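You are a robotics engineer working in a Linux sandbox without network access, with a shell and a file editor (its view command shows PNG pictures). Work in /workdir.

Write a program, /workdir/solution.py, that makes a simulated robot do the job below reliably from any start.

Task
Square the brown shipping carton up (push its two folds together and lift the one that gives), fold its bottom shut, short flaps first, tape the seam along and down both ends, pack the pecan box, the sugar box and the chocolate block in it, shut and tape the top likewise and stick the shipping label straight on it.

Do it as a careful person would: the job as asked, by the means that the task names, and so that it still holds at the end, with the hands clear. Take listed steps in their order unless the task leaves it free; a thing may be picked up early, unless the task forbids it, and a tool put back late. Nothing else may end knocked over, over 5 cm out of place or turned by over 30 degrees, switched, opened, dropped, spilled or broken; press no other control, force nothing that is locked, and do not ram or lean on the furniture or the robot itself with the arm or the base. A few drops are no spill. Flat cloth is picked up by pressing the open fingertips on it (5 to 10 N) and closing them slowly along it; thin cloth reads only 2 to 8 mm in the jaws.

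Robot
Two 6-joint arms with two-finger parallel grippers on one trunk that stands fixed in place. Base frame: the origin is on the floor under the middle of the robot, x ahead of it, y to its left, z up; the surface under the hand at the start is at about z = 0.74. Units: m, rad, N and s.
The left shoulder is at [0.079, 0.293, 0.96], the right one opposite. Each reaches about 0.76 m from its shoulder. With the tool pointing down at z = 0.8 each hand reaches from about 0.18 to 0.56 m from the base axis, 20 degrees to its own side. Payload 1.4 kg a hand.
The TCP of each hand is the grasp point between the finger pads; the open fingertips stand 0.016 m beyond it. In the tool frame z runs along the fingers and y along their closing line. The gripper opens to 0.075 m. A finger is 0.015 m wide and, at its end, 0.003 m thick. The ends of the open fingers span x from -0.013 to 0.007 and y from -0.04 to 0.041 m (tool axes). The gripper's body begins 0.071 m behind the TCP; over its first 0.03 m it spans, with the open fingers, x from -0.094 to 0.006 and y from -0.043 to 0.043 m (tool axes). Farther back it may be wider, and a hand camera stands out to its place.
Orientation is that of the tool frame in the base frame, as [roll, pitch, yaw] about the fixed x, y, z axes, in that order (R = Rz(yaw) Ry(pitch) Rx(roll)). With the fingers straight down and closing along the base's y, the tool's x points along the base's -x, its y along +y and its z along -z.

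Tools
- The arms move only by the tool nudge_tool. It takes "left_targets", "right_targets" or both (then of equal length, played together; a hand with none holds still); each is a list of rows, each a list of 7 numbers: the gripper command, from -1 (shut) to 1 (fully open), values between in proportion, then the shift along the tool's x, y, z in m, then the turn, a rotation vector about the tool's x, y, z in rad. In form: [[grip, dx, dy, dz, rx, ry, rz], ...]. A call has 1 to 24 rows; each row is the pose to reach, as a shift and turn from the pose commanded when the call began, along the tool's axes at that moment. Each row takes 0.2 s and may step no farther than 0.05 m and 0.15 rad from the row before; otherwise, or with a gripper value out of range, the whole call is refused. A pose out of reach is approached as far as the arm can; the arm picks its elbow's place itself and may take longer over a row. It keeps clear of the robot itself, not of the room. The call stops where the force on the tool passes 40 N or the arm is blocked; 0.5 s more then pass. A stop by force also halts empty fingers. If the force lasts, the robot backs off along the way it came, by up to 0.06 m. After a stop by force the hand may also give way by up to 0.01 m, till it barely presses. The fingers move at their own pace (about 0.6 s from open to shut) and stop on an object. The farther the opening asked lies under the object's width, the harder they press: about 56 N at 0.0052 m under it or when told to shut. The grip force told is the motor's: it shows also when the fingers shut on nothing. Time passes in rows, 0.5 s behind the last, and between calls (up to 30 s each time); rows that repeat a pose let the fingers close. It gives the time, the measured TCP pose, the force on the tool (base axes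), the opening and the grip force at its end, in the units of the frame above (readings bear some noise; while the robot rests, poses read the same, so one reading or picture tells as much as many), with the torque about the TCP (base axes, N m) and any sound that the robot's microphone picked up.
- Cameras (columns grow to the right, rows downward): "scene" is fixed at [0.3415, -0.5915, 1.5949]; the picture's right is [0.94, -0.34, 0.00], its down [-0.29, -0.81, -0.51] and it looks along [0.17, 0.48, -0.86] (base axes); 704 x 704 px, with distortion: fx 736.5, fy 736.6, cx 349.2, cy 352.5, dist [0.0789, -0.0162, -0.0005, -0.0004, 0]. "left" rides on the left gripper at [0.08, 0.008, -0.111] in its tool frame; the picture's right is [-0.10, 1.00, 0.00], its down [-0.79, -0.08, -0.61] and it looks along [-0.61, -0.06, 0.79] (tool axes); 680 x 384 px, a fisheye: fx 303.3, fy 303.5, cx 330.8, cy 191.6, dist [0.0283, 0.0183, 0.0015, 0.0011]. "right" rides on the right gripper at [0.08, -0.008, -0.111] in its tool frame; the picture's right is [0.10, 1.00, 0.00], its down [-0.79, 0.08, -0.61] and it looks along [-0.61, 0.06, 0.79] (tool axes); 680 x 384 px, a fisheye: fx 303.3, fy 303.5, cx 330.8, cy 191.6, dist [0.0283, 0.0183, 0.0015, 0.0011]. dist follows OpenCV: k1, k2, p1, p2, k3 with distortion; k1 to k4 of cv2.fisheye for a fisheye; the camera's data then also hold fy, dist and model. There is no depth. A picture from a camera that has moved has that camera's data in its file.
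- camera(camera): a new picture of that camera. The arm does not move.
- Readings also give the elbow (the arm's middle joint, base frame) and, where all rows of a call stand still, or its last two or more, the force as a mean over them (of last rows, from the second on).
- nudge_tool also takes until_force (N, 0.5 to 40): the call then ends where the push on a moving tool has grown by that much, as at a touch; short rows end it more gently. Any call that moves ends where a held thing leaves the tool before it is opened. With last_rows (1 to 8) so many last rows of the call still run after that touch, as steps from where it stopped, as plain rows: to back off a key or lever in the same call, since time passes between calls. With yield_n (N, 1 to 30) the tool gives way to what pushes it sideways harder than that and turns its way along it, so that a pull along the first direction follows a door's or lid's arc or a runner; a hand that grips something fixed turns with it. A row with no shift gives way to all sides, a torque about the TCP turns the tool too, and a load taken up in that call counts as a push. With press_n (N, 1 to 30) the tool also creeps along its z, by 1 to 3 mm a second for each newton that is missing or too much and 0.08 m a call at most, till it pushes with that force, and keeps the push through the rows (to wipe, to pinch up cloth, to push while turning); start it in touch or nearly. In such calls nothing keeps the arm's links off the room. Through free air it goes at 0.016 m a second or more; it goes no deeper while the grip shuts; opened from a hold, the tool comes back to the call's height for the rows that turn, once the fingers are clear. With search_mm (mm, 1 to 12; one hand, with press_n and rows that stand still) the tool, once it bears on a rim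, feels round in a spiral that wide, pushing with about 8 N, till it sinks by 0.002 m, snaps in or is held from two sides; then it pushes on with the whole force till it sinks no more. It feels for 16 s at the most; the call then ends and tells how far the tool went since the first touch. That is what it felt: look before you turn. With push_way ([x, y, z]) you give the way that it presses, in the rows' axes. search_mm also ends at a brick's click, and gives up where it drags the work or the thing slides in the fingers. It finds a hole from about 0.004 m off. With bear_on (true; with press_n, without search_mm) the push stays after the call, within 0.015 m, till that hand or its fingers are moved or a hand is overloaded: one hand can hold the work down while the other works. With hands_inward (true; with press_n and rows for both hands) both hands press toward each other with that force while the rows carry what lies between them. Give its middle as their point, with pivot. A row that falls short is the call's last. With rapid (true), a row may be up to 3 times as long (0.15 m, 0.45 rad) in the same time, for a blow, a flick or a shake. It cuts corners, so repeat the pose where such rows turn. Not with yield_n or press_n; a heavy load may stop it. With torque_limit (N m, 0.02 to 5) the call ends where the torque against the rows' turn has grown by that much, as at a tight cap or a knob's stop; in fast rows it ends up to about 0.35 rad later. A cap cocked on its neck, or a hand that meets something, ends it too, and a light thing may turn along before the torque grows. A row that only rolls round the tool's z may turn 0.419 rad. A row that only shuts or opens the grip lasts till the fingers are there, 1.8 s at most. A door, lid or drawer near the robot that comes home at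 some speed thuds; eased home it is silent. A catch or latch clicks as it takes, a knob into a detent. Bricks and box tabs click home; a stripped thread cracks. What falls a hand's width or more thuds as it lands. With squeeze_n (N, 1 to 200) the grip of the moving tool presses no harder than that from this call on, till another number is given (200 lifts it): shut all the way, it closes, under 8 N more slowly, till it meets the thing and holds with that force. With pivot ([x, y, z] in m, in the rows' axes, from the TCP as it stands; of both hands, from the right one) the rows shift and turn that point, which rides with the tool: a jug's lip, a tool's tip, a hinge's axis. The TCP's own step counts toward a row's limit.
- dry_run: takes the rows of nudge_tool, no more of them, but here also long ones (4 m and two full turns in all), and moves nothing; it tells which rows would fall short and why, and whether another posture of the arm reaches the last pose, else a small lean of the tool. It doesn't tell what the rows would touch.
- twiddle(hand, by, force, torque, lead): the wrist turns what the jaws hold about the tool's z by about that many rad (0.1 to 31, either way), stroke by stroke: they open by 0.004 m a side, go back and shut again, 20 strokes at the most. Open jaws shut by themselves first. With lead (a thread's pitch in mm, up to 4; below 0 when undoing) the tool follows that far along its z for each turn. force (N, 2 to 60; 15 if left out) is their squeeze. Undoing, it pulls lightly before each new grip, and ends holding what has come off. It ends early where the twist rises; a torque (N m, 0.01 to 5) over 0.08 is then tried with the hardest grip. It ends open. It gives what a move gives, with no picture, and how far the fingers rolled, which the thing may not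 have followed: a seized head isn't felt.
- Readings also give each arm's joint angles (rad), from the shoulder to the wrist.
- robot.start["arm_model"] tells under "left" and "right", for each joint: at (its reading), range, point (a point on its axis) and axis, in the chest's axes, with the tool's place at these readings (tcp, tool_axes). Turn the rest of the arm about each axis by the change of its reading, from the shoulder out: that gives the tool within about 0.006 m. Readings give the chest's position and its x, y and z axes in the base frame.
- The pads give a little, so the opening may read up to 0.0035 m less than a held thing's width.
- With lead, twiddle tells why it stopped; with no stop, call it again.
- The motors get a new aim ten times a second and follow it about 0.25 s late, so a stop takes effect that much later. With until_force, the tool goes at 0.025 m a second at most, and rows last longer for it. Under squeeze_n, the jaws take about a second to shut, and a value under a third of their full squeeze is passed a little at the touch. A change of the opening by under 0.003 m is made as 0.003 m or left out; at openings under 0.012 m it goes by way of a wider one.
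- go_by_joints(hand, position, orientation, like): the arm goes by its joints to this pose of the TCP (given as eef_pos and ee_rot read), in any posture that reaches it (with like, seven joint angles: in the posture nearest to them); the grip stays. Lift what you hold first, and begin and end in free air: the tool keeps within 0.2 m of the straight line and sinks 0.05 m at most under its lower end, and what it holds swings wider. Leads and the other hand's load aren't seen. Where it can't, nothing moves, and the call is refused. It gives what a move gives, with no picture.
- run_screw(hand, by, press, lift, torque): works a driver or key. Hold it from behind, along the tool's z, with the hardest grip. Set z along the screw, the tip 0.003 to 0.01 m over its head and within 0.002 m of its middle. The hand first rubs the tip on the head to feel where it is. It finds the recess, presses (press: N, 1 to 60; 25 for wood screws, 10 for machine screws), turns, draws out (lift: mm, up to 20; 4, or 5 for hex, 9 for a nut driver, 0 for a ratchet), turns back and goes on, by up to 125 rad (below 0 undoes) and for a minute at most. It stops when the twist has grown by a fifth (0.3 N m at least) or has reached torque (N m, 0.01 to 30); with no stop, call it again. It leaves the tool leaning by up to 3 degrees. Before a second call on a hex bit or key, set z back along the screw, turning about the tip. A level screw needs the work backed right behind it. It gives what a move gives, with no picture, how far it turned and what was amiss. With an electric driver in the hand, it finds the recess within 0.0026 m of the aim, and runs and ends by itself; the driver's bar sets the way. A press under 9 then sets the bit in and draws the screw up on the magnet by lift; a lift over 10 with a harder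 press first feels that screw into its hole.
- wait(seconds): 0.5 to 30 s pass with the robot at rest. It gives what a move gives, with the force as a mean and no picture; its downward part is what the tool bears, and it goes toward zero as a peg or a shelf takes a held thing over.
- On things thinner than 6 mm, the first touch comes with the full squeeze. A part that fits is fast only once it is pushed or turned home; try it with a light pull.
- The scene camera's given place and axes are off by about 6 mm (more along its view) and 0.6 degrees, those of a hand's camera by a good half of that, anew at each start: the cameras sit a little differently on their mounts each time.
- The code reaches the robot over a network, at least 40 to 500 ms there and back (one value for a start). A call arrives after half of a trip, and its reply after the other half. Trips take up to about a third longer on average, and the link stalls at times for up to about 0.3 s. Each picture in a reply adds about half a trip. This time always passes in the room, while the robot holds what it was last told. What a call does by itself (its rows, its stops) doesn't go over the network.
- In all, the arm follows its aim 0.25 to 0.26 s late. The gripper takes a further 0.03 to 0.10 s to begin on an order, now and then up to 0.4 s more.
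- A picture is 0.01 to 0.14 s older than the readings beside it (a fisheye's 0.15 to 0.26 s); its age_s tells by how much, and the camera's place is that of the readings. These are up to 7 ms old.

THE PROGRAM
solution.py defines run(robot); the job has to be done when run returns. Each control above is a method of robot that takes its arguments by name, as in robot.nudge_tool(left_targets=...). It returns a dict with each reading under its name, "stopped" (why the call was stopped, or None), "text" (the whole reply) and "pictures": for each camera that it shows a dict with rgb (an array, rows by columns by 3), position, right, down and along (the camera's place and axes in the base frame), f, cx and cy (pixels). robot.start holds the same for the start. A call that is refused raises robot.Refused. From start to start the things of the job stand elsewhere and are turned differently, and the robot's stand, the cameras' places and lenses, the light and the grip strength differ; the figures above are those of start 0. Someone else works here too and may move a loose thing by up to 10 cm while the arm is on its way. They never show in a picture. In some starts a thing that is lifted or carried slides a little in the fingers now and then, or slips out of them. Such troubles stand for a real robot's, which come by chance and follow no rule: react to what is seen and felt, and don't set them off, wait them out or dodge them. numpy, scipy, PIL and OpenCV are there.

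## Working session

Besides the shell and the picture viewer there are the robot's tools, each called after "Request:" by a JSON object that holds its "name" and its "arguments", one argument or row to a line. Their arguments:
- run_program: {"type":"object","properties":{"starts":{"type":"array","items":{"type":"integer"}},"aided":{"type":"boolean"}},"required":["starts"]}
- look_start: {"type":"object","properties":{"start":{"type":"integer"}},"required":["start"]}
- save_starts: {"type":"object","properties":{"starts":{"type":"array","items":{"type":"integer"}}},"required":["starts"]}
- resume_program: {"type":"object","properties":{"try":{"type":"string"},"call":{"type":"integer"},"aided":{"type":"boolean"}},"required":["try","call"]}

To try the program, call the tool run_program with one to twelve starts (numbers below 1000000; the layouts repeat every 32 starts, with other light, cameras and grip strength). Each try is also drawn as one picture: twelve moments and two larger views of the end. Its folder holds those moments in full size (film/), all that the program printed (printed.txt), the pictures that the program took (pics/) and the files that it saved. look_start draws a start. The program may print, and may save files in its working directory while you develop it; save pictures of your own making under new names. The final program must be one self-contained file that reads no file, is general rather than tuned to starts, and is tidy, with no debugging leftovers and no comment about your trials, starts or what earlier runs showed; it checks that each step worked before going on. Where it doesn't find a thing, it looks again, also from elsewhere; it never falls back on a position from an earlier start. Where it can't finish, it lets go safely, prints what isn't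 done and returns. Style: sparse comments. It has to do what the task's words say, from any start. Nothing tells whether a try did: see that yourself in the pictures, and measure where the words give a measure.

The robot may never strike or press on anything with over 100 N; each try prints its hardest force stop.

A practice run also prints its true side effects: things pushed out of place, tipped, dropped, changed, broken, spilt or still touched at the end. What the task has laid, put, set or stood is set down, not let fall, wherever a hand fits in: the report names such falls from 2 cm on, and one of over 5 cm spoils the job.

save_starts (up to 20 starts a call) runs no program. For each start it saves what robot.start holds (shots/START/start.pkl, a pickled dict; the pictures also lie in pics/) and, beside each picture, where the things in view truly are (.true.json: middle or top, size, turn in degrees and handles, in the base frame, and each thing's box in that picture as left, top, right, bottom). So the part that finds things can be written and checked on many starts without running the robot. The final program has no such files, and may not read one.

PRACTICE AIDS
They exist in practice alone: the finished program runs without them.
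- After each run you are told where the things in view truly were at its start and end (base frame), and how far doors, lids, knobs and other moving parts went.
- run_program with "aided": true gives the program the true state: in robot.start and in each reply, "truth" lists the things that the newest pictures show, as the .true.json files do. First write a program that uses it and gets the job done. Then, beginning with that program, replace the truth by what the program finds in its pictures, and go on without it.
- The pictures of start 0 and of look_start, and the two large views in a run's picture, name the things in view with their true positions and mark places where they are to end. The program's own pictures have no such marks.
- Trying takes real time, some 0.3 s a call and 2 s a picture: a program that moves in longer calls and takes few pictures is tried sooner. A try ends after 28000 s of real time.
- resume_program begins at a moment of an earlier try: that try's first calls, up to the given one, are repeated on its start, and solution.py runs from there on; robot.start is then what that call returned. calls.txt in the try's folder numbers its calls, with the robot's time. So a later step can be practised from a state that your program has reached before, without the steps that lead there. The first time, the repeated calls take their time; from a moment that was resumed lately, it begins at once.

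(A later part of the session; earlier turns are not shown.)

Request:
{"name": "run_program", "arguments": {
  "starts": [0,1,2,3,8,9,10,11,12,13],
  "aided": true
}}

```text
start 0: the program ran to its end; ended at 234 s after 176 calls; force stops 0; side effects: none; picture: runs/086_start0/film.png
truly, at the start (base frame, m): brown shipping carton middle [0.506, -0.044, 0.742], turned -66.0 degrees; pecan box middle [0.476, 0.215, 0.762], turned -82.0 degrees; brown shipping carton inside top [0.461, -0.064, 0.823], turned -66.0 degrees; sugar box middle [0.34, -0.37, 0.762], turned -104.0 degrees; chocolate block middle [0.361, 0.226, 0.753], turned -29.0 degrees; shipping label middle [0.593, 0.241, 0.815], turned -57.0 degrees; brown shipping carton left bottom flap middle [0.41, -0.054, 0.748], turned to 0.0 degrees (shut 90.0, open 0.0); brown shipping carton front bottom flap middle [0.418, -0.083, 0.742], turned to 0.0 degrees (shut 90.0, open 0.0); brown shipping carton back bottom flap middle [0.483, -0.229, 0.751], turned to 0.0 degrees (shut 90.0, open 0.0); brown shipping carton left wall middle [0.494, -0.016, 0.748], turned to 2.0 degrees (shut 90.0, open 0.0); brown shipping carton right bottom flap middle [0.499, -0.255, 0.745], turned to -0.0 degrees (shut 90.0, open 0.0); label feeder middle [0.615, 0.255, 0.777], turned -57.0 degrees; brown shipping carton back wall middle [0.571, -0.19, 0.751], turned to 178.0 degrees (shut 90.0, open 0.0); brown shipping carton left top flap middle [0.579, 0.021, 0.748], turned to 0.0 degrees (shut 90.0, open 0.0); brown shipping carton right wall middle [0.584, -0.217, 0.745], turned to 2.0 degrees (shut 90.0, open 0.0); brown shipping carton front top flap middle [0.594, -0.004, 0.742], turned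 to 0.0 degrees (shut 90.0, open 0.0)
truly, at the end (base frame, m): brown shipping carton middle [0.421, -0.055, 0.742], turned -87.0 degrees; pecan box middle [0.478, 0.23, 0.762], turned -85.0 degrees; brown shipping carton inside top [0.371, -0.057, 0.823], turned -87.0 degrees; sugar box middle [0.34, -0.37, 0.762], turned -104.0 degrees; chocolate block middle [0.36, 0.226, 0.753], turned -29.0 degrees; shipping label middle [0.593, 0.241, 0.815], turned -57.0 degrees; brown shipping carton back bottom flap middle [0.331, -0.171, 0.86], turned to 0.1 degrees (shut 90.0, open 0.0); brown shipping carton right bottom flap middle [0.338, -0.227, 0.799], turned to -0.1 degrees (shut 90.0, open 0.0); brown shipping carton back wall middle [0.427, -0.166, 0.86], turned to 134.3 degrees (shut 90.0, open 0.0); brown shipping carton right wall middle [0.43, -0.222, 0.8], turned to 45.7 degrees (shut 90.0, open 0.0); brown shipping carton left bottom flap middle [0.326, -0.004, 0.802], turned to 0.0 degrees (shut 90.0, open 0.0); brown shipping carton left wall middle [0.418, 0.001, 0.802], turned to 45.7 degrees (shut 90.0, open 0.0); brown shipping carton back top flap middle [0.523, -0.161, 0.86], turned to 0.0 degrees (shut 90.0, open 0.0); brown shipping carton right top flap middle [0.522, -0.217, 0.799], turned to -0.1 degrees (shut 90.0, open 0.0); brown shipping carton left top flap middle [0.51, 0.006, 0.802], turned to 0.1 degrees (shut 90.0, open 0.0); brown shipping carton front bottom flap middle [0.325, -0.06, 0.742], turned to 0.2 degrees (shut 90.0, open 0.0)
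truly, parts that move: brown shipping carton left bottom flap turns from 90 (shut) to 0 (open) degrees: 0 at the start, 0 to 0 on the way, 0 at the end; brown shipping carton front bottom flap turns from 90 (shut) to 0 (open) degrees: 0 at the start, 0 to 0.2 on the way, 0.2 at the end; brown shipping carton back bottom flap turns from 90 (shut) to 0 (open) degrees: 0 at the start, 0 to 0.1 on the way, 0.1 at the end; brown shipping carton left wall turns from 90 (shut) to 0 (open) degrees: 2 at the start, 2 to 107.9 on the way, 45.7 at the end; brown shipping carton right bottom flap turns from 90 (shut) to 0 (open) degrees: -0 at the start, -0.1 to -0 on the way, -0.1 at the end; brown shipping carton back wall turns from 90 (shut) to 0 (open) degrees: 178 at the start, 72.1 to 178 on the way, 134.3 at the end; brown shipping carton left top flap turns from 90 (shut) to 0 (open) degrees: 0 at the start, 0 to 0.1 on the way, 0.1 at the end; brown shipping carton right wall turns from 90 (shut) to 0 (open) degrees: 2 at the start, 2 to 107.9 on the way, 45.7 at the end
                                                                                                                                                                                                                                                                                                                                                                                                                                                                                                                                                                                                                                                                                                                                                                                                                                                                                                                                                                                                                                                                                                                                                                                                                                                                                                                                                                 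                                                                                                                                                                                                                                                                                                                                                                                                                                                                                                                                                                                                                                                                                                                                                                          
[0]
[1]
FAIL handling: a fingertip has slid off its fold
FAIL square the carton up: the carton is not square
FAIL handling: a fingertip has slid off its fold
FAIL square the carton up: the carton is not square
FAIL handling: a fingertip has slid off its fold
FAIL square the carton up: the carton is not square
FAIL handling: a fingertip has slid off its fold
FAIL square the carton up: the carton is not square
calls 176 time 234 real 400

start 1: the program ran to its end; ended at 378 s after 250 calls; force stops 0; side effects: none; picture: runs/086_start1/film.png
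truly, at the start (base frame, m): pecan box middle [0.453, 0.21, 0.762], turned -87.0 degrees; brown shipping carton inside top [0.425, 0.0, 0.823], turned -90.0 degrees; sugar box middle [0.365, -0.35, 0.762], turned -92.0 degrees; chocolate block middle [0.348, 0.23, 0.753], turned 180.0 degrees; shipping label middle [0.568, 0.21, 0.815], turned -90.0 degrees; brown shipping carton back bottom flap middle [0.379, -0.16, 0.751], turned to 0.0 degrees (shut 90.0, open 0.0); brown shipping carton front bottom flap middle [0.379, 0.0, 0.742], turned to 0.0 degrees (shut 90.0, open 0.0); brown shipping carton right bottom flap middle [0.383, -0.19, 0.745], turned to -0.0 degrees (shut 90.0, open 0.0); brown shipping carton left bottom flap middle [0.383, 0.03, 0.748], turned to 0.0 degrees (shut 90.0, open 0.0); brown shipping carton back wall middle [0.475, -0.16, 0.751], turned to 178.0 degrees (shut 90.0, open 0.0); brown shipping carton right wall middle [0.475, -0.19, 0.745], turned to 2.0 degrees (shut 90.0, open 0.0); brown shipping carton left wall middle [0.475, 0.03, 0.748], turned to 2.0 degrees (shut 90.0, open 0.0); brown shipping carton back top flap middle [0.571, -0.16, 0.751], turned to 0.0 degrees (shut 90.0, open 0.0); brown shipping carton front top flap middle [0.571, 0.0, 0.742], turned to 0.0 degrees (shut 90.0, open 0.0); brown shipping carton right top flap middle [0.567, -0.19, 0.745], turned to -0.0 degrees (shut 90.0, open 0.0); brown shipping carton left top flap middle [0.567, 0.03, 0.748], turned to 0.0 degrees (shut 90.0, open 0.0)
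truly, at the end (base frame, m): brown shipping carton middle [0.361, 0.019, 0.742], turned -74.0 degrees; pecan box middle [0.451, 0.223, 0.762], turned -81.0 degrees; brown shipping carton inside top [0.313, 0.006, 0.823], turned -74.0 degrees; sugar box middle [0.365, -0.35, 0.762], turned -92.0 degrees; chocolate block middle [0.348, 0.23, 0.753], turned 180.0 degrees; shipping label middle [0.568, 0.21, 0.815], turned -90.0 degrees; brown shipping carton right bottom flap middle [0.324, -0.189, 0.745], turned to 0.0 degrees (shut 90.0, open 0.0); brown shipping carton back bottom flap middle [0.312, -0.161, 0.751], turned to 0.3 degrees (shut 90.0, open 0.0); brown shipping carton right wall middle [0.413, -0.164, 0.745], turned to 2.0 degrees (shut 90.0, open 0.0); brown shipping carton left bottom flap middle [0.264, 0.023, 0.748], turned to 0.2 degrees (shut 90.0, open 0.0); brown shipping carton back wall middle [0.404, -0.135, 0.751], turned to 178.0 degrees (shut 90.0, open 0.0); brown shipping carton left wall middle [0.353, 0.048, 0.748], turned to 2.0 degrees (shut 90.0, open 0.0); brown shipping carton front bottom flap middle [0.268, -0.007, 0.742], turned to 0.1 degrees (shut 90.0, open 0.0); red tape gun middle [0.539, -0.416, 0.769], turned 10.0 degrees; brown shipping carton left top flap middle [0.442, 0.073, 0.748], turned to 0.2 degrees (shut 90.0, open 0.0); brown shipping carton right top flap middle [0.502, -0.138, 0.745], turned to 0.0 degrees (shut 90.0, open 0.0)
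truly, parts that move: brown shipping carton back bottom flap turns from 90 (shut) to 0 (open) degrees: 0 at the start, 0 to 0.5 on the way, 0.3 at the end; brown shipping carton front bottom flap turns from 90 (shut) to 0 (open) degrees: 0 at the start, 0 to 0.1 on the way, 0.1 at the end; brown shipping carton right bottom flap turns from 90 (shut) to 0 (open) degrees: -0 at the start, -0.1 to -0 on the way, 0 at the end; brown shipping carton left bottom flap turns from 90 (shut) to 0 (open) degrees: 0 at the start, 0 to 0.2 on the way, 0.2 at the end; brown shipping carton back wall turns from 90 (shut) to 0 (open) degrees: 178 at the start, 178 to 178 on the way, 178 at the end; brown shipping carton right wall turns from 90 (shut) to 0 (open) degrees: 2 at the start, 2 to 2 on the way, 2 at the end; brown shipping carton left wall turns from 90 (shut) to 0 (open) degrees: 2 at the start, 2 to 2 on the way, 2 at the end; brown shipping carton back top flap turns from 90 (shut) to 0 (open) degrees: 0 at the start, 0 to 0.4 on the way, 0.3 at the end
                                                                                                                                                                                                                                                                                                                                                                                                                                                                                                                                                                                                                                                                                                                                                                                                                                                                                                                                                                                                                                                                                                                                                                                                                                                                                                                                                                                 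                                                                                                                                                                                                                                                                                                                                                                                                                                                                                                                                                                                                                                                                                                                   
d): the arm was blocked (hand on something outside); the commanded pose is now the measured one
FAIL square the carton up: the carton is not square
FAIL handling: a fingertip has slid off its fold
FAIL square the carton up: the carton is not square
FAIL handling: a fingertip has slid off its fold
FAIL square the carton up: the carton is not square
FAIL handling: a fingertip has slid off its fold
FAIL square the carton up: the carton is not square
calls 250 time 377 real 562

start 2: the program ran to its end; ended at 356 s after 254 calls; force stops 2, the hardest at 48 N; side effects: none; picture: runs/086_start2/film.png
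truly, at the start (base frame, m): pecan box middle [0.379, 0.396, 0.762], turned -109.0 degrees; brown shipping carton inside top [0.367, 0.157, 0.823], turned -125.0 degrees; sugar box middle [0.312, -0.25, 0.762], turned -111.0 degrees; chocolate block middle [0.273, 0.351, 0.753], turned 81.0 degrees; shipping label middle [0.478, 0.347, 0.815], turned -87.0 degrees; label feeder middle [0.504, 0.349, 0.777], turned -87.0 degrees; brown shipping carton left bottom flap middle [0.349, 0.206, 0.748], turned to 0.0 degrees (shut 90.0, open 0.0); brown shipping carton front bottom flap middle [0.328, 0.183, 0.742], turned to 0.0 degrees (shut 90.0, open 0.0); brown shipping carton left wall middle [0.425, 0.153, 0.748], turned to 2.0 degrees (shut 90.0, open 0.0); red tape gun middle [0.555, -0.271, 0.769], turned 12.0 degrees; brown shipping carton right top flap middle [0.376, -0.08, 0.745], turned to -0.0 degrees (shut 90.0, open 0.0); brown shipping carton back top flap middle [0.396, -0.058, 0.751], turned to 0.0 degrees (shut 90.0, open 0.0); brown shipping carton left top flap middle [0.501, 0.101, 0.748], turned to 0.0 degrees (shut 90.0, open 0.0); brown shipping carton right wall middle [0.299, -0.028, 0.745], turned to 2.0 degrees (shut 90.0, open 0.0); brown shipping carton back bottom flap middle [0.237, 0.052, 0.751], turned to 0.0 degrees (shut 90.0, open 0.0); brown shipping carton front top flap middle [0.487, 0.074, 0.742], turned to 0.0 degrees (shut 90.0, open 0.0)
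truly, at the end (base frame, m): brown shipping carton middle [0.373, 0.113, 0.742], turned -80.0 degrees; pecan box middle [0.379, 0.396, 0.762], turned -109.0 degrees; brown shipping carton inside top [0.324, 0.105, 0.823], turned -80.0 degrees; sugar box middle [0.313, -0.256, 0.762], turned -112.0 degrees; chocolate block middle [0.273, 0.351, 0.753], turned 81.0 degrees; shipping label middle [0.478, 0.347, 0.815], turned -87.0 degrees; brown shipping carton left bottom flap middle [0.277, 0.128, 0.749], turned to -0.4 degrees (shut 90.0, open 0.0); brown shipping carton right bottom flap middle [0.313, -0.089, 0.744], turned to 0.0 degrees (shut 90.0, open 0.0); brown shipping carton left wall middle [0.368, 0.143, 0.748], turned to 2.0 degrees (shut 90.0, open 0.0); brown shipping carton back bottom flap middle [0.305, -0.06, 0.751], turned to 0.4 degrees (shut 90.0, open 0.0); brown shipping carton front bottom flap middle [0.278, 0.097, 0.742], turned to 0.6 degrees (shut 90.0, open 0.0); brown shipping carton right wall middle [0.405, -0.074, 0.745], turned to 2.0 degrees (shut 90.0, open 0.0); brown shipping carton back wall middle [0.4, -0.044, 0.751], turned to 178.0 degrees (shut 90.0, open 0.0); brown shipping carton left top flap middle [0.459, 0.158, 0.748], turned to 0.4 degrees (shut 90.0, open 0.0); label feeder middle [0.504, 0.349, 0.777], turned -87.0 degrees; red tape gun middle [0.555, -0.271, 0.769], turned 12.0 degrees
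truly, parts that move: brown shipping carton left bottom flap turns from 90 (shut) to 0 (open) degrees: 0 at the start, -0.8 to 0.2 on the way, -0.4 at the end; brown shipping carton front bottom flap turns from 90 (shut) to 0 (open) degrees: 0 at the start, 0 to 1.2 on the way, 0.6 at the end; brown shipping carton left wall turns from 90 (shut) to 0 (open) degrees: 2 at the start, 2 to 2.1 on the way, 2 at the end; brown shipping carton right top flap turns from 90 (shut) to 0 (open) degrees: -0 at the start, -0.1 to -0 on the way, -0.1 at the end; brown shipping carton back top flap turns from 90 (shut) to 0 (open) degrees: 0 at the start, 0 to 0.5 on the way, 0.5 at the end; brown shipping carton left top flap turns from 90 (shut) to 0 (open) degrees: 0 at the start, 0 to 0.4 on the way, 0.4 at the end; brown shipping carton right wall turns from 90 (shut) to 0 (open) degrees: 2 at the start, 2 to 2 on the way, 2 at the end; brown shipping carton back bottom flap turns from 90 (shut) to 0 (open) degrees: 0 at the start, 0 to 0.5 on the way, 0.4 at the end
                                                                                                                                                                                                                                                                                                                                                                                                                                                                                                                                                                                                                                                                                                                                                                                                                                                                                                                                                                                                                                                                                                                                                                                                                                                                                                                                                                           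                                                                                                                                                                                                                                                                                                                                                                                                                                                                                                                                                                                                                                                                                                                         
 48 N (the readings are from after the stop); the commanded pose is now the mea
FAIL square the carton up: the carton is not square
FAIL handling: a fingertip has slid off its fold
FAIL square the carton up: the carton is not square
FAIL handling: stopped in row 2 (left hand): the force on the tool passed its limit at 40 N (the readings are from after the stop); the commanded pose is now the mea
FAIL square the carton up: the carton is not square
calls 254 time 356 real 578

start 3: the program ran to its end; ended at 281 s after 202 calls; force stops 2, the hardest at 40 N; side effects: none; picture: runs/086_start3/film.png
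truly, at the start (base frame, m): brown shipping carton middle [0.493, 0.048, 0.742], turned -87.0 degrees; pecan box middle [0.471, 0.261, 0.762], turned -88.0 degrees; brown shipping carton inside top [0.443, 0.045, 0.823], turned -87.0 degrees; sugar box middle [0.371, -0.305, 0.762], turned 99.0 degrees; chocolate block middle [0.356, 0.277, 0.753], turned 84.0 degrees; shipping label middle [0.606, 0.274, 0.815], turned -68.0 degrees; brown shipping carton left bottom flap middle [0.399, 0.073, 0.748], turned to 0.0 degrees (shut 90.0, open 0.0); brown shipping carton back bottom flap middle [0.406, -0.117, 0.751], turned to 0.0 degrees (shut 90.0, open 0.0); brown shipping carton front bottom flap middle [0.396, 0.043, 0.742], turned to 0.0 degrees (shut 90.0, open 0.0); brown shipping carton right bottom flap middle [0.411, -0.147, 0.745], turned to -0.0 degrees (shut 90.0, open 0.0); brown shipping carton left wall middle [0.491, 0.078, 0.748], turned to 2.0 degrees (shut 90.0, open 0.0); brown shipping carton back wall middle [0.502, -0.111, 0.751], turned to 178.0 degrees (shut 90.0, open 0.0); brown shipping carton right wall middle [0.504, -0.142, 0.745], turned to 2.0 degrees (shut 90.0, open 0.0); brown shipping carton left top flap middle [0.583, 0.084, 0.748], turned to 0.0 degrees (shut 90.0, open 0.0); label feeder middle [0.63, 0.283, 0.777], turned -68.0 degrees; brown shipping carton front top flap middle [0.589, 0.054, 0.742], turned to 0.0 degrees (shut 90.0, open 0.0)
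truly, at the end (base frame, m): brown shipping carton middle [0.406, 0.059, 0.742], turned -78.0 degrees; pecan box middle [0.47, 0.267, 0.762], turned -86.0 degrees; brown shipping carton inside top [0.358, 0.048, 0.823], turned -78.0 degrees; sugar box middle [0.371, -0.305, 0.762], turned 99.0 degrees; chocolate block middle [0.356, 0.277, 0.753], turned 84.0 degrees; shipping label middle [0.606, 0.274, 0.815], turned -68.0 degrees; brown shipping carton right bottom flap middle [0.356, -0.146, 0.745], turned to 0.1 degrees (shut 90.0, open 0.0); brown shipping carton left bottom flap middle [0.31, 0.069, 0.748], turned to 0.2 degrees (shut 90.0, open 0.0); brown shipping carton back bottom flap middle [0.346, -0.118, 0.751], turned to 0.2 degrees (shut 90.0, open 0.0); brown shipping carton left wall middle [0.4, 0.088, 0.748], turned to 2.0 degrees (shut 90.0, open 0.0); brown shipping carton right wall middle [0.447, -0.127, 0.745], turned to 2.0 degrees (shut 90.0, open 0.0); brown shipping carton front bottom flap middle [0.312, 0.038, 0.742], turned to 0.1 degrees (shut 90.0, open 0.0); brown shipping carton back wall middle [0.44, -0.097, 0.751], turned to 178.0 degrees (shut 90.0, open 0.0); brown shipping carton left top flap middle [0.49, 0.108, 0.748], turned to 0.2 degrees (shut 90.0, open 0.0); brown shipping carton right top flap middle [0.537, -0.107, 0.745], turned to 0.0 degrees (shut 90.0, open 0.0); brown shipping carton front top flap middle [0.5, 0.079, 0.742], turned to 0.1 degrees (shut 90.0, open 0.0)
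truly, parts that move: brown shipping carton left bottom flap turns from 90 (shut) to 0 (open) degrees: 0 at the start, 0 to 0.3 on the way, 0.2 at the end; brown shipping carton back bottom flap turns from 90 (shut) to 0 (open) degrees: 0 at the start, 0 to 0.6 on the way, 0.2 at the end; brown shipping carton front bottom flap turns from 90 (shut) to 0 (open) degrees: 0 at the start, 0 to 0.4 on the way, 0.1 at the end; brown shipping carton right bottom flap turns from 90 (shut) to 0 (open) degrees: -0 at the start, -0.2 to 0.1 on the way, 0.1 at the end; brown shipping carton left wall turns from 90 (shut) to 0 (open) degrees: 2 at the start, 2 to 2.1 on the way, 2 at the end; brown shipping carton back wall turns from 90 (shut) to 0 (open) degrees: 178 at the start, 177.9 to 178 on the way, 178 at the end; brown shipping carton right wall turns from 90 (shut) to 0 (open) degrees: 2 at the start, 2 to 2.1 on the way, 2 at the end; brown shipping carton left top flap turns from 90 (shut) to 0 (open) degrees: 0 at the start, 0 to 0.2 on the way, 0.2 at the end
                                                                                                                                                                                                                                                                                                                                                                                                                                                                                                                                                                                                                                                                                                                                                                                                                                                                                                                                                                                                                                                                                                                                                                                                                                                                                                                                                                        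                                                                                                                                                                                                                                                                                                                                                                                                                                                                                                                                                                                                                                                                                                                            
sed its limit at 40 N (the readings are from after the stop); the commanded pose is now the mea
FAIL square the carton up: the carton is not square
FAIL handling: a fingertip has slid off its fold
FAIL square the carton up: the carton is not square
FAIL handling: a fingertip has slid off its fold
FAIL square the carton up: the carton is not square
FAIL handling: a fingertip has slid off its fold
FAIL square the carton up: the carton is not square
calls 202 time 280 real 460

start 8: the program ran to its end; ended at 323 s after 216 calls; force stops 2, the hardest at 40 N; side effects: none; picture: runs/086_start8/film.png
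truly, at the start (base frame, m): brown shipping carton middle [0.495, 0.065, 0.742], turned -64.0 degrees; pecan box middle [0.423, 0.44, 0.762], turned -96.0 degrees; brown shipping carton inside top [0.45, 0.044, 0.823], turned -64.0 degrees; sugar box middle [0.407, -0.242, 0.762], turned -80.0 degrees; chocolate block middle [0.458, 0.279, 0.753], turned -103.0 degrees; shipping label middle [0.637, 0.336, 0.815], turned -81.0 degrees; brown shipping carton left bottom flap middle [0.398, 0.052, 0.748], turned to 0.0 degrees (shut 90.0, open 0.0); brown shipping carton front bottom flap middle [0.408, 0.023, 0.742], turned to 0.0 degrees (shut 90.0, open 0.0); brown shipping carton left wall middle [0.482, 0.092, 0.748], turned to 2.0 degrees (shut 90.0, open 0.0); brown shipping carton back bottom flap middle [0.477, -0.121, 0.751], turned to 0.0 degrees (shut 90.0, open 0.0); brown shipping carton right bottom flap middle [0.493, -0.146, 0.745], turned to -0.0 degrees (shut 90.0, open 0.0); brown shipping carton left top flap middle [0.565, 0.132, 0.748], turned to 0.0 degrees (shut 90.0, open 0.0); brown shipping carton front top flap middle [0.582, 0.106, 0.742], turned to 0.0 degrees (shut 90.0, open 0.0); brown shipping carton back wall middle [0.564, -0.079, 0.751], turned to 178.0 degrees (shut 90.0, open 0.0); brown shipping carton right wall middle [0.577, -0.107, 0.745], turned to 2.0 degrees (shut 90.0, open 0.0); label feeder middle [0.662, 0.34, 0.777], turned -81.0 degrees
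truly, at the end (base frame, m): brown shipping carton middle [0.414, 0.074, 0.753], turned -81.0 degrees; pecan box middle [0.423, 0.44, 0.762], turned -96.0 degrees; brown shipping carton inside top [0.364, 0.074, 0.834], turned -81.0 degrees; sugar box middle [0.401, -0.247, 0.762], turned -75.0 degrees; chocolate block middle [0.458, 0.287, 0.753], turned -100.0 degrees; shipping label middle [0.637, 0.336, 0.815], turned -81.0 degrees; brown shipping carton right bottom flap middle [0.354, -0.127, 0.775], turned to -0.5 degrees (shut 90.0, open 0.0); brown shipping carton back bottom flap middle [0.346, -0.097, 0.779], turned to 0.7 degrees (shut 90.0, open 0.0); brown shipping carton right wall middle [0.446, -0.112, 0.775], turned to 2.1 degrees (shut 90.0, open 0.0); brown shipping carton back wall middle [0.441, -0.082, 0.779], turned to 177.9 degrees (shut 90.0, open 0.0); brown shipping carton left bottom flap middle [0.318, 0.089, 0.756], turned to 0.3 degrees (shut 90.0, open 0.0); brown shipping carton right top flap middle [0.537, -0.097, 0.775], turned to -0.2 degrees (shut 90.0, open 0.0); brown shipping carton back top flap middle [0.536, -0.066, 0.779], turned to 0.4 degrees (shut 90.0, open 0.0); brown shipping carton left wall middle [0.409, 0.105, 0.757], turned to 2.1 degrees (shut 90.0, open 0.0); brown shipping carton front bottom flap middle [0.319, 0.058, 0.753], turned to -0.1 degrees (shut 90.0, open 0.0); red tape gun middle [0.592, -0.273, 0.769], turned 5.0 degrees
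truly, parts that move: brown shipping carton left bottom flap turns from 90 (shut) to 0 (open) degrees: 0 at the start, 0 to 0.3 on the way, 0.3 at the end; brown shipping carton front bottom flap turns from 90 (shut) to 0 (open) degrees: 0 at the start, -0.1 to 0.3 on the way, -0.1 at the end; brown shipping carton left wall turns from 90 (shut) to 0 (open) degrees: 2 at the start, 2 to 2.1 on the way, 2.1 at the end; brown shipping carton back bottom flap turns from 90 (shut) to 0 (open) degrees: 0 at the start, 0 to 0.7 on the way, 0.7 at the end; brown shipping carton right bottom flap turns from 90 (shut) to 0 (open) degrees: -0 at the start, -0.6 to 0.1 on the way, -0.5 at the end; brown shipping carton left top flap turns from 90 (shut) to 0 (open) degrees: 0 at the start, -0.3 to 0 on the way, -0.3 at the end; brown shipping carton front top flap turns from 90 (shut) to 0 (open) degrees: 0 at the start, 0 to 0.7 on the way, 0.6 at the end; brown shipping carton back wall turns from 90 (shut) to 0 (open) degrees: 178 at the start, 177.9 to 178 on the way, 177.9 at the end
                                                                                                                                                                                                                                                                                                                                                                                                                                                                                                                                                                                                                                                                                                                                                                                                                                                                                                                                                                                                                                                                                                                                                                                                                                                                                                                                                       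                                                                                                                                                                                                                                                                                                                                                                                                                                                                                                                                                                                                                                                                                                                                             
n up: the carton is not square
FAIL handling: a fingertip has slid off its fold
FAIL square the carton up: the carton is not square
FAIL handling: a fingertip has slid off its fold
FAIL square the carton up: the carton is not square
FAIL handling: stopped in row 2 (left hand): the force on the tool passed its limit at 40 N (the readings are from after the stop); the commanded pose is now the mea
FAIL square the carton up: the carton is not square
calls 216 time 323 real 510

start 9: the program ran to its end; ended at 341 s after 217 calls; force stops 0; side effects: none; picture: runs/086_start9/film.png
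truly, at the start (base frame, m): brown shipping carton middle [0.425, 0.0, 0.742], turned -90.0 degrees; pecan box middle [0.367, 0.239, 0.762], turned -77.0 degrees; brown shipping carton inside top [0.375, 0.0, 0.823], turned -90.0 degrees; sugar box middle [0.315, -0.35, 0.762], turned -92.0 degrees; chocolate block middle [0.267, 0.226, 0.753], turned 104.0 degrees; shipping label middle [0.518, 0.21, 0.815], turned -90.0 degrees; brown shipping carton front bottom flap middle [0.329, 0.0, 0.742], turned to 0.0 degrees (shut 90.0, open 0.0); brown shipping carton left bottom flap middle [0.333, 0.03, 0.748], turned to 0.0 degrees (shut 90.0, open 0.0); brown shipping carton back bottom flap middle [0.329, -0.16, 0.751], turned to 0.0 degrees (shut 90.0, open 0.0); brown shipping carton left wall middle [0.425, 0.03, 0.748], turned to 2.0 degrees (shut 90.0, open 0.0); brown shipping carton back wall middle [0.425, -0.16, 0.751], turned to 178.0 degrees (shut 90.0, open 0.0); brown shipping carton left top flap middle [0.517, 0.03, 0.748], turned to 0.0 degrees (shut 90.0, open 0.0); brown shipping carton front top flap middle [0.521, 0.0, 0.742], turned to 0.0 degrees (shut 90.0, open 0.0); brown shipping carton back top flap middle [0.521, -0.16, 0.751], turned to 0.0 degrees (shut 90.0, open 0.0); label feeder middle [0.544, 0.21, 0.777], turned -90.0 degrees
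truly, at the end (base frame, m): brown shipping carton middle [0.43, 0.004, 0.742], turned -74.0 degrees; pecan box middle [0.367, 0.239, 0.762], turned -77.0 degrees; brown shipping carton inside top [0.383, -0.01, 0.824], turned -74.0 degrees; sugar box middle [0.315, -0.35, 0.762], turned -92.0 degrees; chocolate block middle [0.267, 0.226, 0.753], turned 104.0 degrees; shipping label middle [0.518, 0.21, 0.815], turned -90.0 degrees; brown shipping carton right bottom flap middle [0.395, -0.205, 0.745], turned to 0.1 degrees (shut 90.0, open 0.0); brown shipping carton left bottom flap middle [0.333, 0.006, 0.748], turned to 0.4 degrees (shut 90.0, open 0.0); brown shipping carton back bottom flap middle [0.383, -0.177, 0.751], turned to 0.2 degrees (shut 90.0, open 0.0); brown shipping carton left wall middle [0.422, 0.033, 0.748], turned to 2.0 degrees (shut 90.0, open 0.0); label feeder middle [0.544, 0.21, 0.777], turned -90.0 degrees; brown shipping carton front bottom flap middle [0.338, -0.024, 0.742], turned to 0.0 degrees (shut 90.0, open 0.0); brown shipping carton left top flap middle [0.511, 0.059, 0.748], turned to 0.4 degrees (shut 90.0, open 0.0); red tape gun middle [0.489, -0.416, 0.769], turned 10.0 degrees; brown shipping carton right wall middle [0.484, -0.179, 0.745], turned to 2.0 degrees (shut 90.0, open 0.0); brown shipping carton back wall middle [0.476, -0.15, 0.751], turned to 178.0 degrees (shut 90.0, open 0.0)
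truly, parts that move: brown shipping carton front bottom flap turns from 90 (shut) to 0 (open) degrees: 0 at the start, 0 to 0.4 on the way, 0 at the end; brown shipping carton left bottom flap turns from 90 (shut) to 0 (open) degrees: 0 at the start, -0.2 to 0.4 on the way, 0.4 at the end; brown shipping carton back bottom flap turns from 90 (shut) to 0 (open) degrees: 0 at the start, 0 to 0.3 on the way, 0.2 at the end; brown shipping carton left wall turns from 90 (shut) to 0 (open) degrees: 2 at the start, 2 to 2 on the way, 2 at the end; brown shipping carton back wall turns from 90 (shut) to 0 (open) degrees: 178 at the start, 178 to 178 on the way, 178 at the end; brown shipping carton left top flap turns from 90 (shut) to 0 (open) degrees: 0 at the start, 0 to 0.5 on the way, 0.4 at the end; brown shipping carton front top flap turns from 90 (shut) to 0 (open) degrees: 0 at the start, -1 to 0.1 on the way, -0.1 at the end; brown shipping carton back top flap turns from 90 (shut) to 0 (open) degrees: 0 at the start, 0 to 0.5 on the way, 0.5 at the end
                                                                                                                                                                                                                                                                                                                                                                                                                                                                                                                                                                                                                                                                                                                                                                                                                                                                                                                                                                                                                                                                                                                                                                                                                                                                                                                                                                           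                                                                                                                                                                                                                                                                                                                                                                                                                                                                                                                                                                                                                                                                                                                         
now the measured one
FAIL square the carton up: the carton is not square
FAIL handling: stopped in row 4 (left hand): the arm was blocked (hand on something outside); the commanded pose is now the measured one
FAIL square the carton up: the carton is not square
FAIL handling: stopped in row 4 (left hand): the arm was blocked (hand on something outside); the commanded pose is now the measured one
FAIL square the carton up: the carton is not square
calls 217 time 341 real 533

start 10: the program ran to its end; ended at 271 s after 215 calls; force stops 0; side effects: none; picture: runs/086_start10/film.png
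truly, at the start (base frame, m): brown shipping carton middle [0.402, 0.057, 0.742], turned -82.0 degrees; pecan box middle [0.449, 0.386, 0.762], turned -100.0 degrees; brown shipping carton inside top [0.353, 0.049, 0.823], turned -82.0 degrees; sugar box middle [0.401, -0.325, 0.762], turned -86.0 degrees; chocolate block middle [0.408, 0.248, 0.753], turned 94.0 degrees; shipping label middle [0.607, 0.24, 0.815], turned -110.0 degrees; brown shipping carton back bottom flap middle [0.33, -0.116, 0.751], turned to 0.0 degrees (shut 90.0, open 0.0); brown shipping carton front bottom flap middle [0.306, 0.043, 0.742], turned to 0.0 degrees (shut 90.0, open 0.0); brown shipping carton left bottom flap middle [0.306, 0.073, 0.748], turned to 0.0 degrees (shut 90.0, open 0.0); brown shipping carton right bottom flap middle [0.338, -0.145, 0.745], turned to -0.0 degrees (shut 90.0, open 0.0); brown shipping carton back wall middle [0.425, -0.102, 0.751], turned to 178.0 degrees (shut 90.0, open 0.0); brown shipping carton left wall middle [0.397, 0.086, 0.748], turned to 2.0 degrees (shut 90.0, open 0.0); brown shipping carton right wall middle [0.429, -0.132, 0.745], turned to 2.0 degrees (shut 90.0, open 0.0); brown shipping carton left top flap middle [0.489, 0.1, 0.748], turned to 0.0 degrees (shut 90.0, open 0.0); brown shipping carton back top flap middle [0.52, -0.088, 0.751], turned to 0.0 degrees (shut 90.0, open 0.0); brown shipping carton front top flap middle [0.497, 0.071, 0.742], turned to 0.0 degrees (shut 90.0, open 0.0)
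truly, at the end (base frame, m): brown shipping carton middle [0.415, 0.048, 0.742], turned -84.0 degrees; pecan box middle [0.449, 0.386, 0.762], turned -100.0 degrees; brown shipping carton inside top [0.365, 0.043, 0.823], turned -84.0 degrees; sugar box middle [0.401, -0.325, 0.762], turned -86.0 degrees; chocolate block middle [0.408, 0.248, 0.753], turned 94.0 degrees; shipping label middle [0.607, 0.24, 0.815], turned -110.0 degrees; brown shipping carton right bottom flap middle [0.343, -0.151, 0.745], turned to 0.0 degrees (shut 90.0, open 0.0); brown shipping carton back bottom flap middle [0.336, -0.121, 0.751], turned to 0.3 degrees (shut 90.0, open 0.0); brown shipping carton left bottom flap middle [0.319, 0.068, 0.749], turned to -0.2 degrees (shut 90.0, open 0.0); brown shipping carton right wall middle [0.435, -0.141, 0.745], turned to 2.0 degrees (shut 90.0, open 0.0); brown shipping carton back wall middle [0.432, -0.111, 0.751], turned to 178.0 degrees (shut 90.0, open 0.0); brown shipping carton left wall middle [0.411, 0.078, 0.748], turned to 2.0 degrees (shut 90.0, open 0.0); brown shipping carton front bottom flap middle [0.319, 0.038, 0.742], turned to 0.4 degrees (shut 90.0, open 0.0); brown shipping carton right top flap middle [0.527, -0.131, 0.745], turned to 0.1 degrees (shut 90.0, open 0.0); brown shipping carton back top flap middle [0.527, -0.101, 0.751], turned to 0.2 degrees (shut 90.0, open 0.0); brown shipping carton left top flap middle [0.503, 0.088, 0.748], turned to -0.1 degrees (shut 90.0, open 0.0)
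truly, parts that move: brown shipping carton back bottom flap turns from 90 (shut) to 0 (open) degrees: 0 at the start, 0 to 0.5 on the way, 0.3 at the end; brown shipping carton front bottom flap turns from 90 (shut) to 0 (open) degrees: 0 at the start, 0 to 0.9 on the way, 0.4 at the end; brown shipping carton left bottom flap turns from 90 (shut) to 0 (open) degrees: 0 at the start, -0.5 to 0.1 on the way, -0.2 at the end; brown shipping carton right bottom flap turns from 90 (shut) to 0 (open) degrees: -0 at the start, -0.1 to -0 on the way, 0 at the end; brown shipping carton back wall turns from 90 (shut) to 0 (open) degrees: 178 at the start, 178 to 178 on the way, 178 at the end; brown shipping carton left wall turns from 90 (shut) to 0 (open) degrees: 2 at the start, 2 to 2 on the way, 2 at the end; brown shipping carton right wall turns from 90 (shut) to 0 (open) degrees: 2 at the start, 2 to 2 on the way, 2 at the end; brown shipping carton left top flap turns from 90 (shut) to 0 (open) degrees: 0 at the start, -0.3 to 0.4 on the way, -0.1 at the end
                                                                                                                                                                                                                                                                                                                                                                                                                                                                                                                                                                                                                                                                                                                                                                                                                                                                                                                                                                                                                                                                                                                                                                                                                                                                                                                                                                         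                                                                                                                                                                                                                                                                                                                                                                                                                                                                                                                                                                                                                                                                                                                           
as slid off its fold
FAIL square the carton up: the carton is not square
FAIL handling: stopped in row 4 (left hand): the arm was blocked (hand on something outside); the commanded pose is now the measured one
FAIL square the carton up: the carton is not square
FAIL handling: stopped in row 4 (left hand): the arm was blocked (hand on something outside); the commanded pose is now the measured one
FAIL square the carton up: the carton is not square
calls 215 time 270 real 449

start 11: the program ran to its end; ended at 234 s after 180 calls; force stops 1, the hardest at 40 N; side effects: none; picture: runs/086_start11/film.png
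truly, at the start (base frame, m): brown shipping carton middle [0.482, 0.103, 0.742], turned -66.0 degrees; pecan box middle [0.505, 0.355, 0.762], turned -88.0 degrees; brown shipping carton inside top [0.437, 0.083, 0.823], turned -66.0 degrees; sugar box middle [0.373, -0.268, 0.762], turned -101.0 degrees; chocolate block middle [0.41, 0.292, 0.753], turned -95.0 degrees; shipping label middle [0.617, 0.354, 0.815], turned -61.0 degrees; brown shipping carton front bottom flap middle [0.395, 0.063, 0.742], turned to 0.0 degrees (shut 90.0, open 0.0); brown shipping carton left bottom flap middle [0.386, 0.092, 0.748], turned to 0.0 degrees (shut 90.0, open 0.0); brown shipping carton back bottom flap middle [0.461, -0.082, 0.751], turned to 0.0 degrees (shut 90.0, open 0.0); brown shipping carton right bottom flap middle [0.477, -0.108, 0.745], turned to -0.0 degrees (shut 90.0, open 0.0); brown shipping carton left wall middle [0.47, 0.13, 0.748], turned to 2.0 degrees (shut 90.0, open 0.0); brown shipping carton back wall middle [0.548, -0.042, 0.751], turned to 178.0 degrees (shut 90.0, open 0.0); brown shipping carton right wall middle [0.561, -0.07, 0.745], turned to 2.0 degrees (shut 90.0, open 0.0); brown shipping carton left top flap middle [0.554, 0.169, 0.748], turned to 0.0 degrees (shut 90.0, open 0.0); brown shipping carton front top flap middle [0.57, 0.143, 0.742], turned to 0.0 degrees (shut 90.0, open 0.0); brown shipping carton back top flap middle [0.636, -0.003, 0.751], turned to 0.0 degrees (shut 90.0, open 0.0)
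truly, at the end (base frame, m): brown shipping carton middle [0.475, 0.009, 0.755], turned -94.0 degrees; pecan box middle [0.505, 0.355, 0.762], turned -88.0 degrees; brown shipping carton inside top [0.428, 0.021, 0.837], turned -94.0 degrees; sugar box middle [0.373, -0.268, 0.762], turned -101.0 degrees; chocolate block middle [0.41, 0.292, 0.753], turned -95.0 degrees; shipping label middle [0.617, 0.354, 0.815], turned -61.0 degrees; brown shipping carton right bottom flap middle [0.37, -0.173, 0.78], turned to 0.1 degrees (shut 90.0, open 0.0); brown shipping carton back bottom flap middle [0.369, -0.142, 0.783], turned to 0.3 degrees (shut 90.0, open 0.0); brown shipping carton right wall middle [0.463, -0.179, 0.778], turned to 2.0 degrees (shut 90.0, open 0.0); brown shipping carton back wall middle [0.465, -0.148, 0.781], turned to 178.0 degrees (shut 90.0, open 0.0); brown shipping carton left bottom flap middle [0.385, 0.046, 0.76], turned to -0.1 degrees (shut 90.0, open 0.0); brown shipping carton front bottom flap middle [0.379, 0.016, 0.757], turned to 0.4 degrees (shut 90.0, open 0.0); brown shipping carton left wall middle [0.477, 0.04, 0.758], turned to 2.0 degrees (shut 90.0, open 0.0); brown shipping carton right top flap middle [0.555, -0.185, 0.775], turned to -0.2 degrees (shut 90.0, open 0.0); brown shipping carton back top flap middle [0.561, -0.155, 0.779], turned to 0.4 degrees (shut 90.0, open 0.0); brown shipping carton left top flap middle [0.569, 0.034, 0.757], turned to -0.7 degrees (shut 90.0, open 0.0)
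truly, parts that move: brown shipping carton front bottom flap turns from 90 (shut) to 0 (open) degrees: 0 at the start, 0 to 0.7 on the way, 0.4 at the end; brown shipping carton left bottom flap turns from 90 (shut) to 0 (open) degrees: 0 at the start, -0.4 to 0 on the way, -0.1 at the end; brown shipping carton back bottom flap turns from 90 (shut) to 0 (open) degrees: 0 at the start, 0 to 0.6 on the way, 0.3 at the end; brown shipping carton right bottom flap turns from 90 (shut) to 0 (open) degrees: -0 at the start, -0.3 to 0.2 on the way, 0.1 at the end; brown shipping carton left wall turns from 90 (shut) to 0 (open) degrees: 2 at the start, 2 to 2.1 on the way, 2 at the end; brown shipping carton back wall turns from 90 (shut) to 0 (open) degrees: 178 at the start, 177.9 to 178 on the way, 178 at the end; brown shipping carton right wall turns from 90 (shut) to 0 (open) degrees: 2 at the start, 2 to 2.1 on the way, 2 at the end; brown shipping carton left top flap turns from 90 (shut) to 0 (open) degrees: 0 at the start, -0.7 to 0 on the way, -0.7 at the end
                                                                                                                                                                                                                                                                                                                                                                                                                                                                                                                                                                                                                                                                                                                                                                                                                                                                                                                                                                                                                                                                                                                                                                                                                                                                                                                                                                    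                                                                                                                                                                                                                                                                                                                                                                                                                                                                                                                                                                                                                                                                                                                                
the mea
FAIL square the carton up: the carton is not square
FAIL handling: stopped in row 4 (left hand): the arm was blocked (hand on something outside); the commanded pose is now the measured one
FAIL square the carton up: the carton is not square
FAIL handling: a fingertip has slid off its fold
FAIL square the carton up: the carton is not square
FAIL handling: a fingertip has slid off its fold
FAIL square the carton up: the carton is not square
calls 180 time 234 real 389

start 12: the program ran to its end; ended at 280 s after 232 calls; force stops 3, the hardest at 40 N; side effects: none; picture: runs/086_start12/film.png
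truly, at the start (base frame, m): brown shipping carton middle [0.485, 0.027, 0.742], turned -103.0 degrees; pecan box middle [0.489, 0.34, 0.762], turned -67.0 degrees; brown shipping carton inside top [0.437, 0.039, 0.823], turned -103.0 degrees; sugar box middle [0.389, -0.291, 0.762], turned -112.0 degrees; chocolate block middle [0.384, 0.326, 0.753], turned 99.0 degrees; shipping label middle [0.629, 0.371, 0.815], turned -121.0 degrees; brown shipping carton right bottom flap middle [0.352, -0.137, 0.745], turned to -0.0 degrees (shut 90.0, open 0.0); brown shipping carton back bottom flap middle [0.355, -0.107, 0.751], turned to 0.0 degrees (shut 90.0, open 0.0); brown shipping carton back wall middle [0.449, -0.128, 0.751], turned to 178.0 degrees (shut 90.0, open 0.0); red tape gun middle [0.615, -0.309, 0.769], turned 7.0 degrees; brown shipping carton back top flap middle [0.543, -0.15, 0.751], turned to 0.0 degrees (shut 90.0, open 0.0)
truly, at the end (base frame, m): brown shipping carton middle [0.409, 0.06, 0.742], turned -92.0 degrees; pecan box middle [0.489, 0.34, 0.762], turned -67.0 degrees; brown shipping carton inside top [0.359, 0.062, 0.824], turned -92.0 degrees; sugar box middle [0.389, -0.291, 0.762], turned -112.0 degrees; chocolate block middle [0.384, 0.326, 0.753], turned 99.0 degrees; shipping label middle [0.629, 0.371, 0.815], turned -121.0 degrees; brown shipping carton right bottom flap middle [0.31, -0.127, 0.744], turned to -0.5 degrees (shut 90.0, open 0.0); brown shipping carton right wall middle [0.402, -0.13, 0.745], turned to 2.0 degrees (shut 90.0, open 0.0); brown shipping carton back bottom flap middle [0.307, -0.096, 0.751], turned to 0.9 degrees (shut 90.0, open 0.0); brown shipping carton back wall middle [0.403, -0.1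, 0.751], turned to 178.0 degrees (shut 90.0, open 0.0); brown shipping carton right top flap middle [0.495, -0.133, 0.745], turned to -0.1 degrees (shut 90.0, open 0.0); brown shipping carton back top flap middle [0.5, -0.103, 0.751], turned to 0.5 degrees (shut 90.0, open 0.0); brown shipping carton left bottom flap middle [0.318, 0.093, 0.748], turned to 0.5 degrees (shut 90.0, open 0.0); brown shipping carton front bottom flap middle [0.313, 0.064, 0.742], turned to -0.1 degrees (shut 90.0, open 0.0); brown shipping carton left wall middle [0.41, 0.09, 0.749], turned to 2.0 degrees (shut 90.0, open 0.0); red tape gun middle [0.615, -0.309, 0.769], turned 7.0 degrees
truly, parts that move: brown shipping carton right bottom flap turns from 90 (shut) to 0 (open) degrees: -0 at the start, -0.5 to -0 on the way, -0.5 at the end; brown shipping carton back bottom flap turns from 90 (shut) to 0 (open) degrees: 0 at the start, 0 to 1 on the way, 0.9 at the end; brown shipping carton back wall turns from 90 (shut) to 0 (open) degrees: 178 at the start, 177.9 to 178 on the way, 178 at the end; brown shipping carton back top flap turns from 90 (shut) to 0 (open) degrees: 0 at the start, 0 to 0.5 on the way, 0.5 at the end; brown shipping carton left bottom flap turns from 90 (shut) to 0 (open) degrees: 0 at the start, 0 to 0.5 on the way, 0.5 at the end; brown shipping carton front bottom flap turns from 90 (shut) to 0 (open) degrees: 0 at the start, -0.3 to 0.1 on the way, -0.1 at the end; brown shipping carton left wall turns from 90 (shut) to 0 (open) degrees: 2 at the start, 2 to 2.1 on the way, 2 at the end; brown shipping carton left top flap turns from 90 (shut) to 0 (open) degrees: 0 at the start, 0 to 0.4 on the way, 0.4 at the end
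                                                                                                                                                                                                                                                                                                                                                                                                                                                                                                                                                                                                                                                                                                                                                                                                                                                                                                                                                                                                                                                                                                                                                                                                                                                                                                                                                                                                                                                                                                                                                                                                                                                                                                                                                                                                                                                                                                                                                                                                                                                                                                    
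 is not square
FAIL handling: stopped in row 2 (left hand): the force on the tool passed its limit at 40 N (the readings are from after the stop); the commanded pose is now the mea
FAIL square the carton up: the carton is not square
FAIL handling: stopped in row 2 (left hand): the force on the tool passed its limit at 40 N (the readings are from after the stop); the commanded pose is now the mea
FAIL square the carton up: the carton is not square
calls 232 time 280 real 491

start 13: the program ran to its end; ended at 337 s after 212 calls; force stops 1, the hardest at 40 N; side effects: none; picture: runs/086_start13/film.png
truly, at the start (base frame, m): brown shipping carton middle [0.442, -0.057, 0.742], turned -105.0 degrees; pecan box middle [0.477, 0.201, 0.762], turned -85.0 degrees; brown shipping carton inside top [0.394, -0.044, 0.823], turned -105.0 degrees; sugar box middle [0.389, -0.401, 0.762], turned -75.0 degrees; chocolate block middle [0.381, 0.245, 0.753], turned 59.0 degrees; shipping label middle [0.593, 0.225, 0.815], turned -60.0 degrees; brown shipping carton back bottom flap middle [0.308, -0.186, 0.751], turned to 0.0 degrees (shut 90.0, open 0.0); brown shipping carton back wall middle [0.401, -0.211, 0.751], turned to 178.0 degrees (shut 90.0, open 0.0); brown shipping carton back top flap middle [0.494, -0.236, 0.751], turned to 0.0 degrees (shut 90.0, open 0.0); brown shipping carton front bottom flap middle [0.349, -0.032, 0.742], turned to 0.0 degrees (shut 90.0, open 0.0); brown shipping carton left bottom flap middle [0.361, -0.004, 0.748], turned to 0.0 degrees (shut 90.0, open 0.0); brown shipping carton left wall middle [0.45, -0.028, 0.748], turned to 2.0 degrees (shut 90.0, open 0.0); brown shipping carton front top flap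 middle [0.535, -0.082, 0.742], turned to 0.0 degrees (shut 90.0, open 0.0); brown shipping carton left top flap middle [0.539, -0.052, 0.748], turned to 0.0 degrees (shut 90.0, open 0.0); label feeder middle [0.615, 0.238, 0.777], turned -60.0 degrees; leaflet middle [0.756, -0.083, 0.873], turned -99.0 degrees
truly, at the end (base frame, m): brown shipping carton middle [0.386, 0.034, 0.742], turned -90.0 degrees; pecan box middle [0.478, 0.205, 0.762], turned -86.0 degrees; brown shipping carton inside top [0.336, 0.034, 0.823], turned -90.0 degrees; sugar box middle [0.389, -0.401, 0.762], turned -75.0 degrees; chocolate block middle [0.381, 0.245, 0.753], turned 59.0 degrees; shipping label middle [0.593, 0.225, 0.815], turned -60.0 degrees; brown shipping carton left bottom flap middle [0.293, 0.064, 0.749], turned to -0.1 degrees (shut 90.0, open 0.0); brown shipping carton right bottom flap middle [0.293, -0.156, 0.745], turned to 0.1 degrees (shut 90.0, open 0.0); brown shipping carton right wall middle [0.386, -0.157, 0.745], turned to 2.0 degrees (shut 90.0, open 0.0); brown shipping carton front bottom flap middle [0.289, 0.034, 0.742], turned to 0.3 degrees (shut 90.0, open 0.0); brown shipping carton back bottom flap middle [0.289, -0.126, 0.751], turned to 0.3 degrees (shut 90.0, open 0.0); brown shipping carton left wall middle [0.386, 0.064, 0.748], turned to 2.0 degrees (shut 90.0, open 0.0); brown shipping carton back wall middle [0.386, -0.126, 0.751], turned to 178.0 degrees (shut 90.0, open 0.0); brown shipping carton right top flap middle [0.478, -0.156, 0.745], turned to 0.0 degrees (shut 90.0, open 0.0); brown shipping carton back top flap middle [0.482, -0.126, 0.751], turned to 0.3 degrees (shut 90.0, open 0.0); brown shipping carton left top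 flap middle [0.478, 0.064, 0.748], turned to 0.3 degrees (shut 90.0, open 0.0)
truly, parts that move: brown shipping carton back bottom flap turns from 90 (shut) to 0 (open) degrees: 0 at the start, 0 to 0.5 on the way, 0.3 at the end; brown shipping carton back wall turns from 90 (shut) to 0 (open) degrees: 178 at the start, 178 to 178 on the way, 178 at the end; brown shipping carton back top flap turns from 90 (shut) to 0 (open) degrees: 0 at the start, 0 to 0.5 on the way, 0.3 at the end; brown shipping carton front bottom flap turns from 90 (shut) to 0 (open) degrees: 0 at the start, 0 to 0.9 on the way, 0.3 at the end; brown shipping carton left bottom flap turns from 90 (shut) to 0 (open) degrees: 0 at the start, -0.5 to 0 on the way, -0.1 at the end; brown shipping carton left wall turns from 90 (shut) to 0 (open) degrees: 2 at the start, 2 to 2 on the way, 2 at the end; brown shipping carton front top flap turns from 90 (shut) to 0 (open) degrees: 0 at the start, 0 to 0.4 on the way, 0 at the end; brown shipping carton left top flap turns from 90 (shut) to 0 (open) degrees: 0 at the start, 0 to 0.3 on the way, 0.3 at the end
                                                                                                                                                                                                                                                                                                                                                                                                                                                                                                                                                                                                                                                                                                                                                                                                                                                                                                                                                                                                                                                                                                                                                                                                                                                                                              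                                                                                                                                                                                                                                                                                                                                                                                                                                                                                                                                                                                                                                                                                                                                                                                                      
sed its limit at 40 N (the readings are from after the stop); the commanded pose is now the mea
FAIL square the carton up: the carton is not square
FAIL handling: a fingertip has slid off its fold
FAIL square the carton up: the carton is not square
FAIL handling: a fingertip has slid off its fold
FAIL square the carton up: the carton is not square
FAIL handling: a fingertip has slid off its fold
FAIL square the carton up: the carton is not square
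calls 212 time 337 real 498
```

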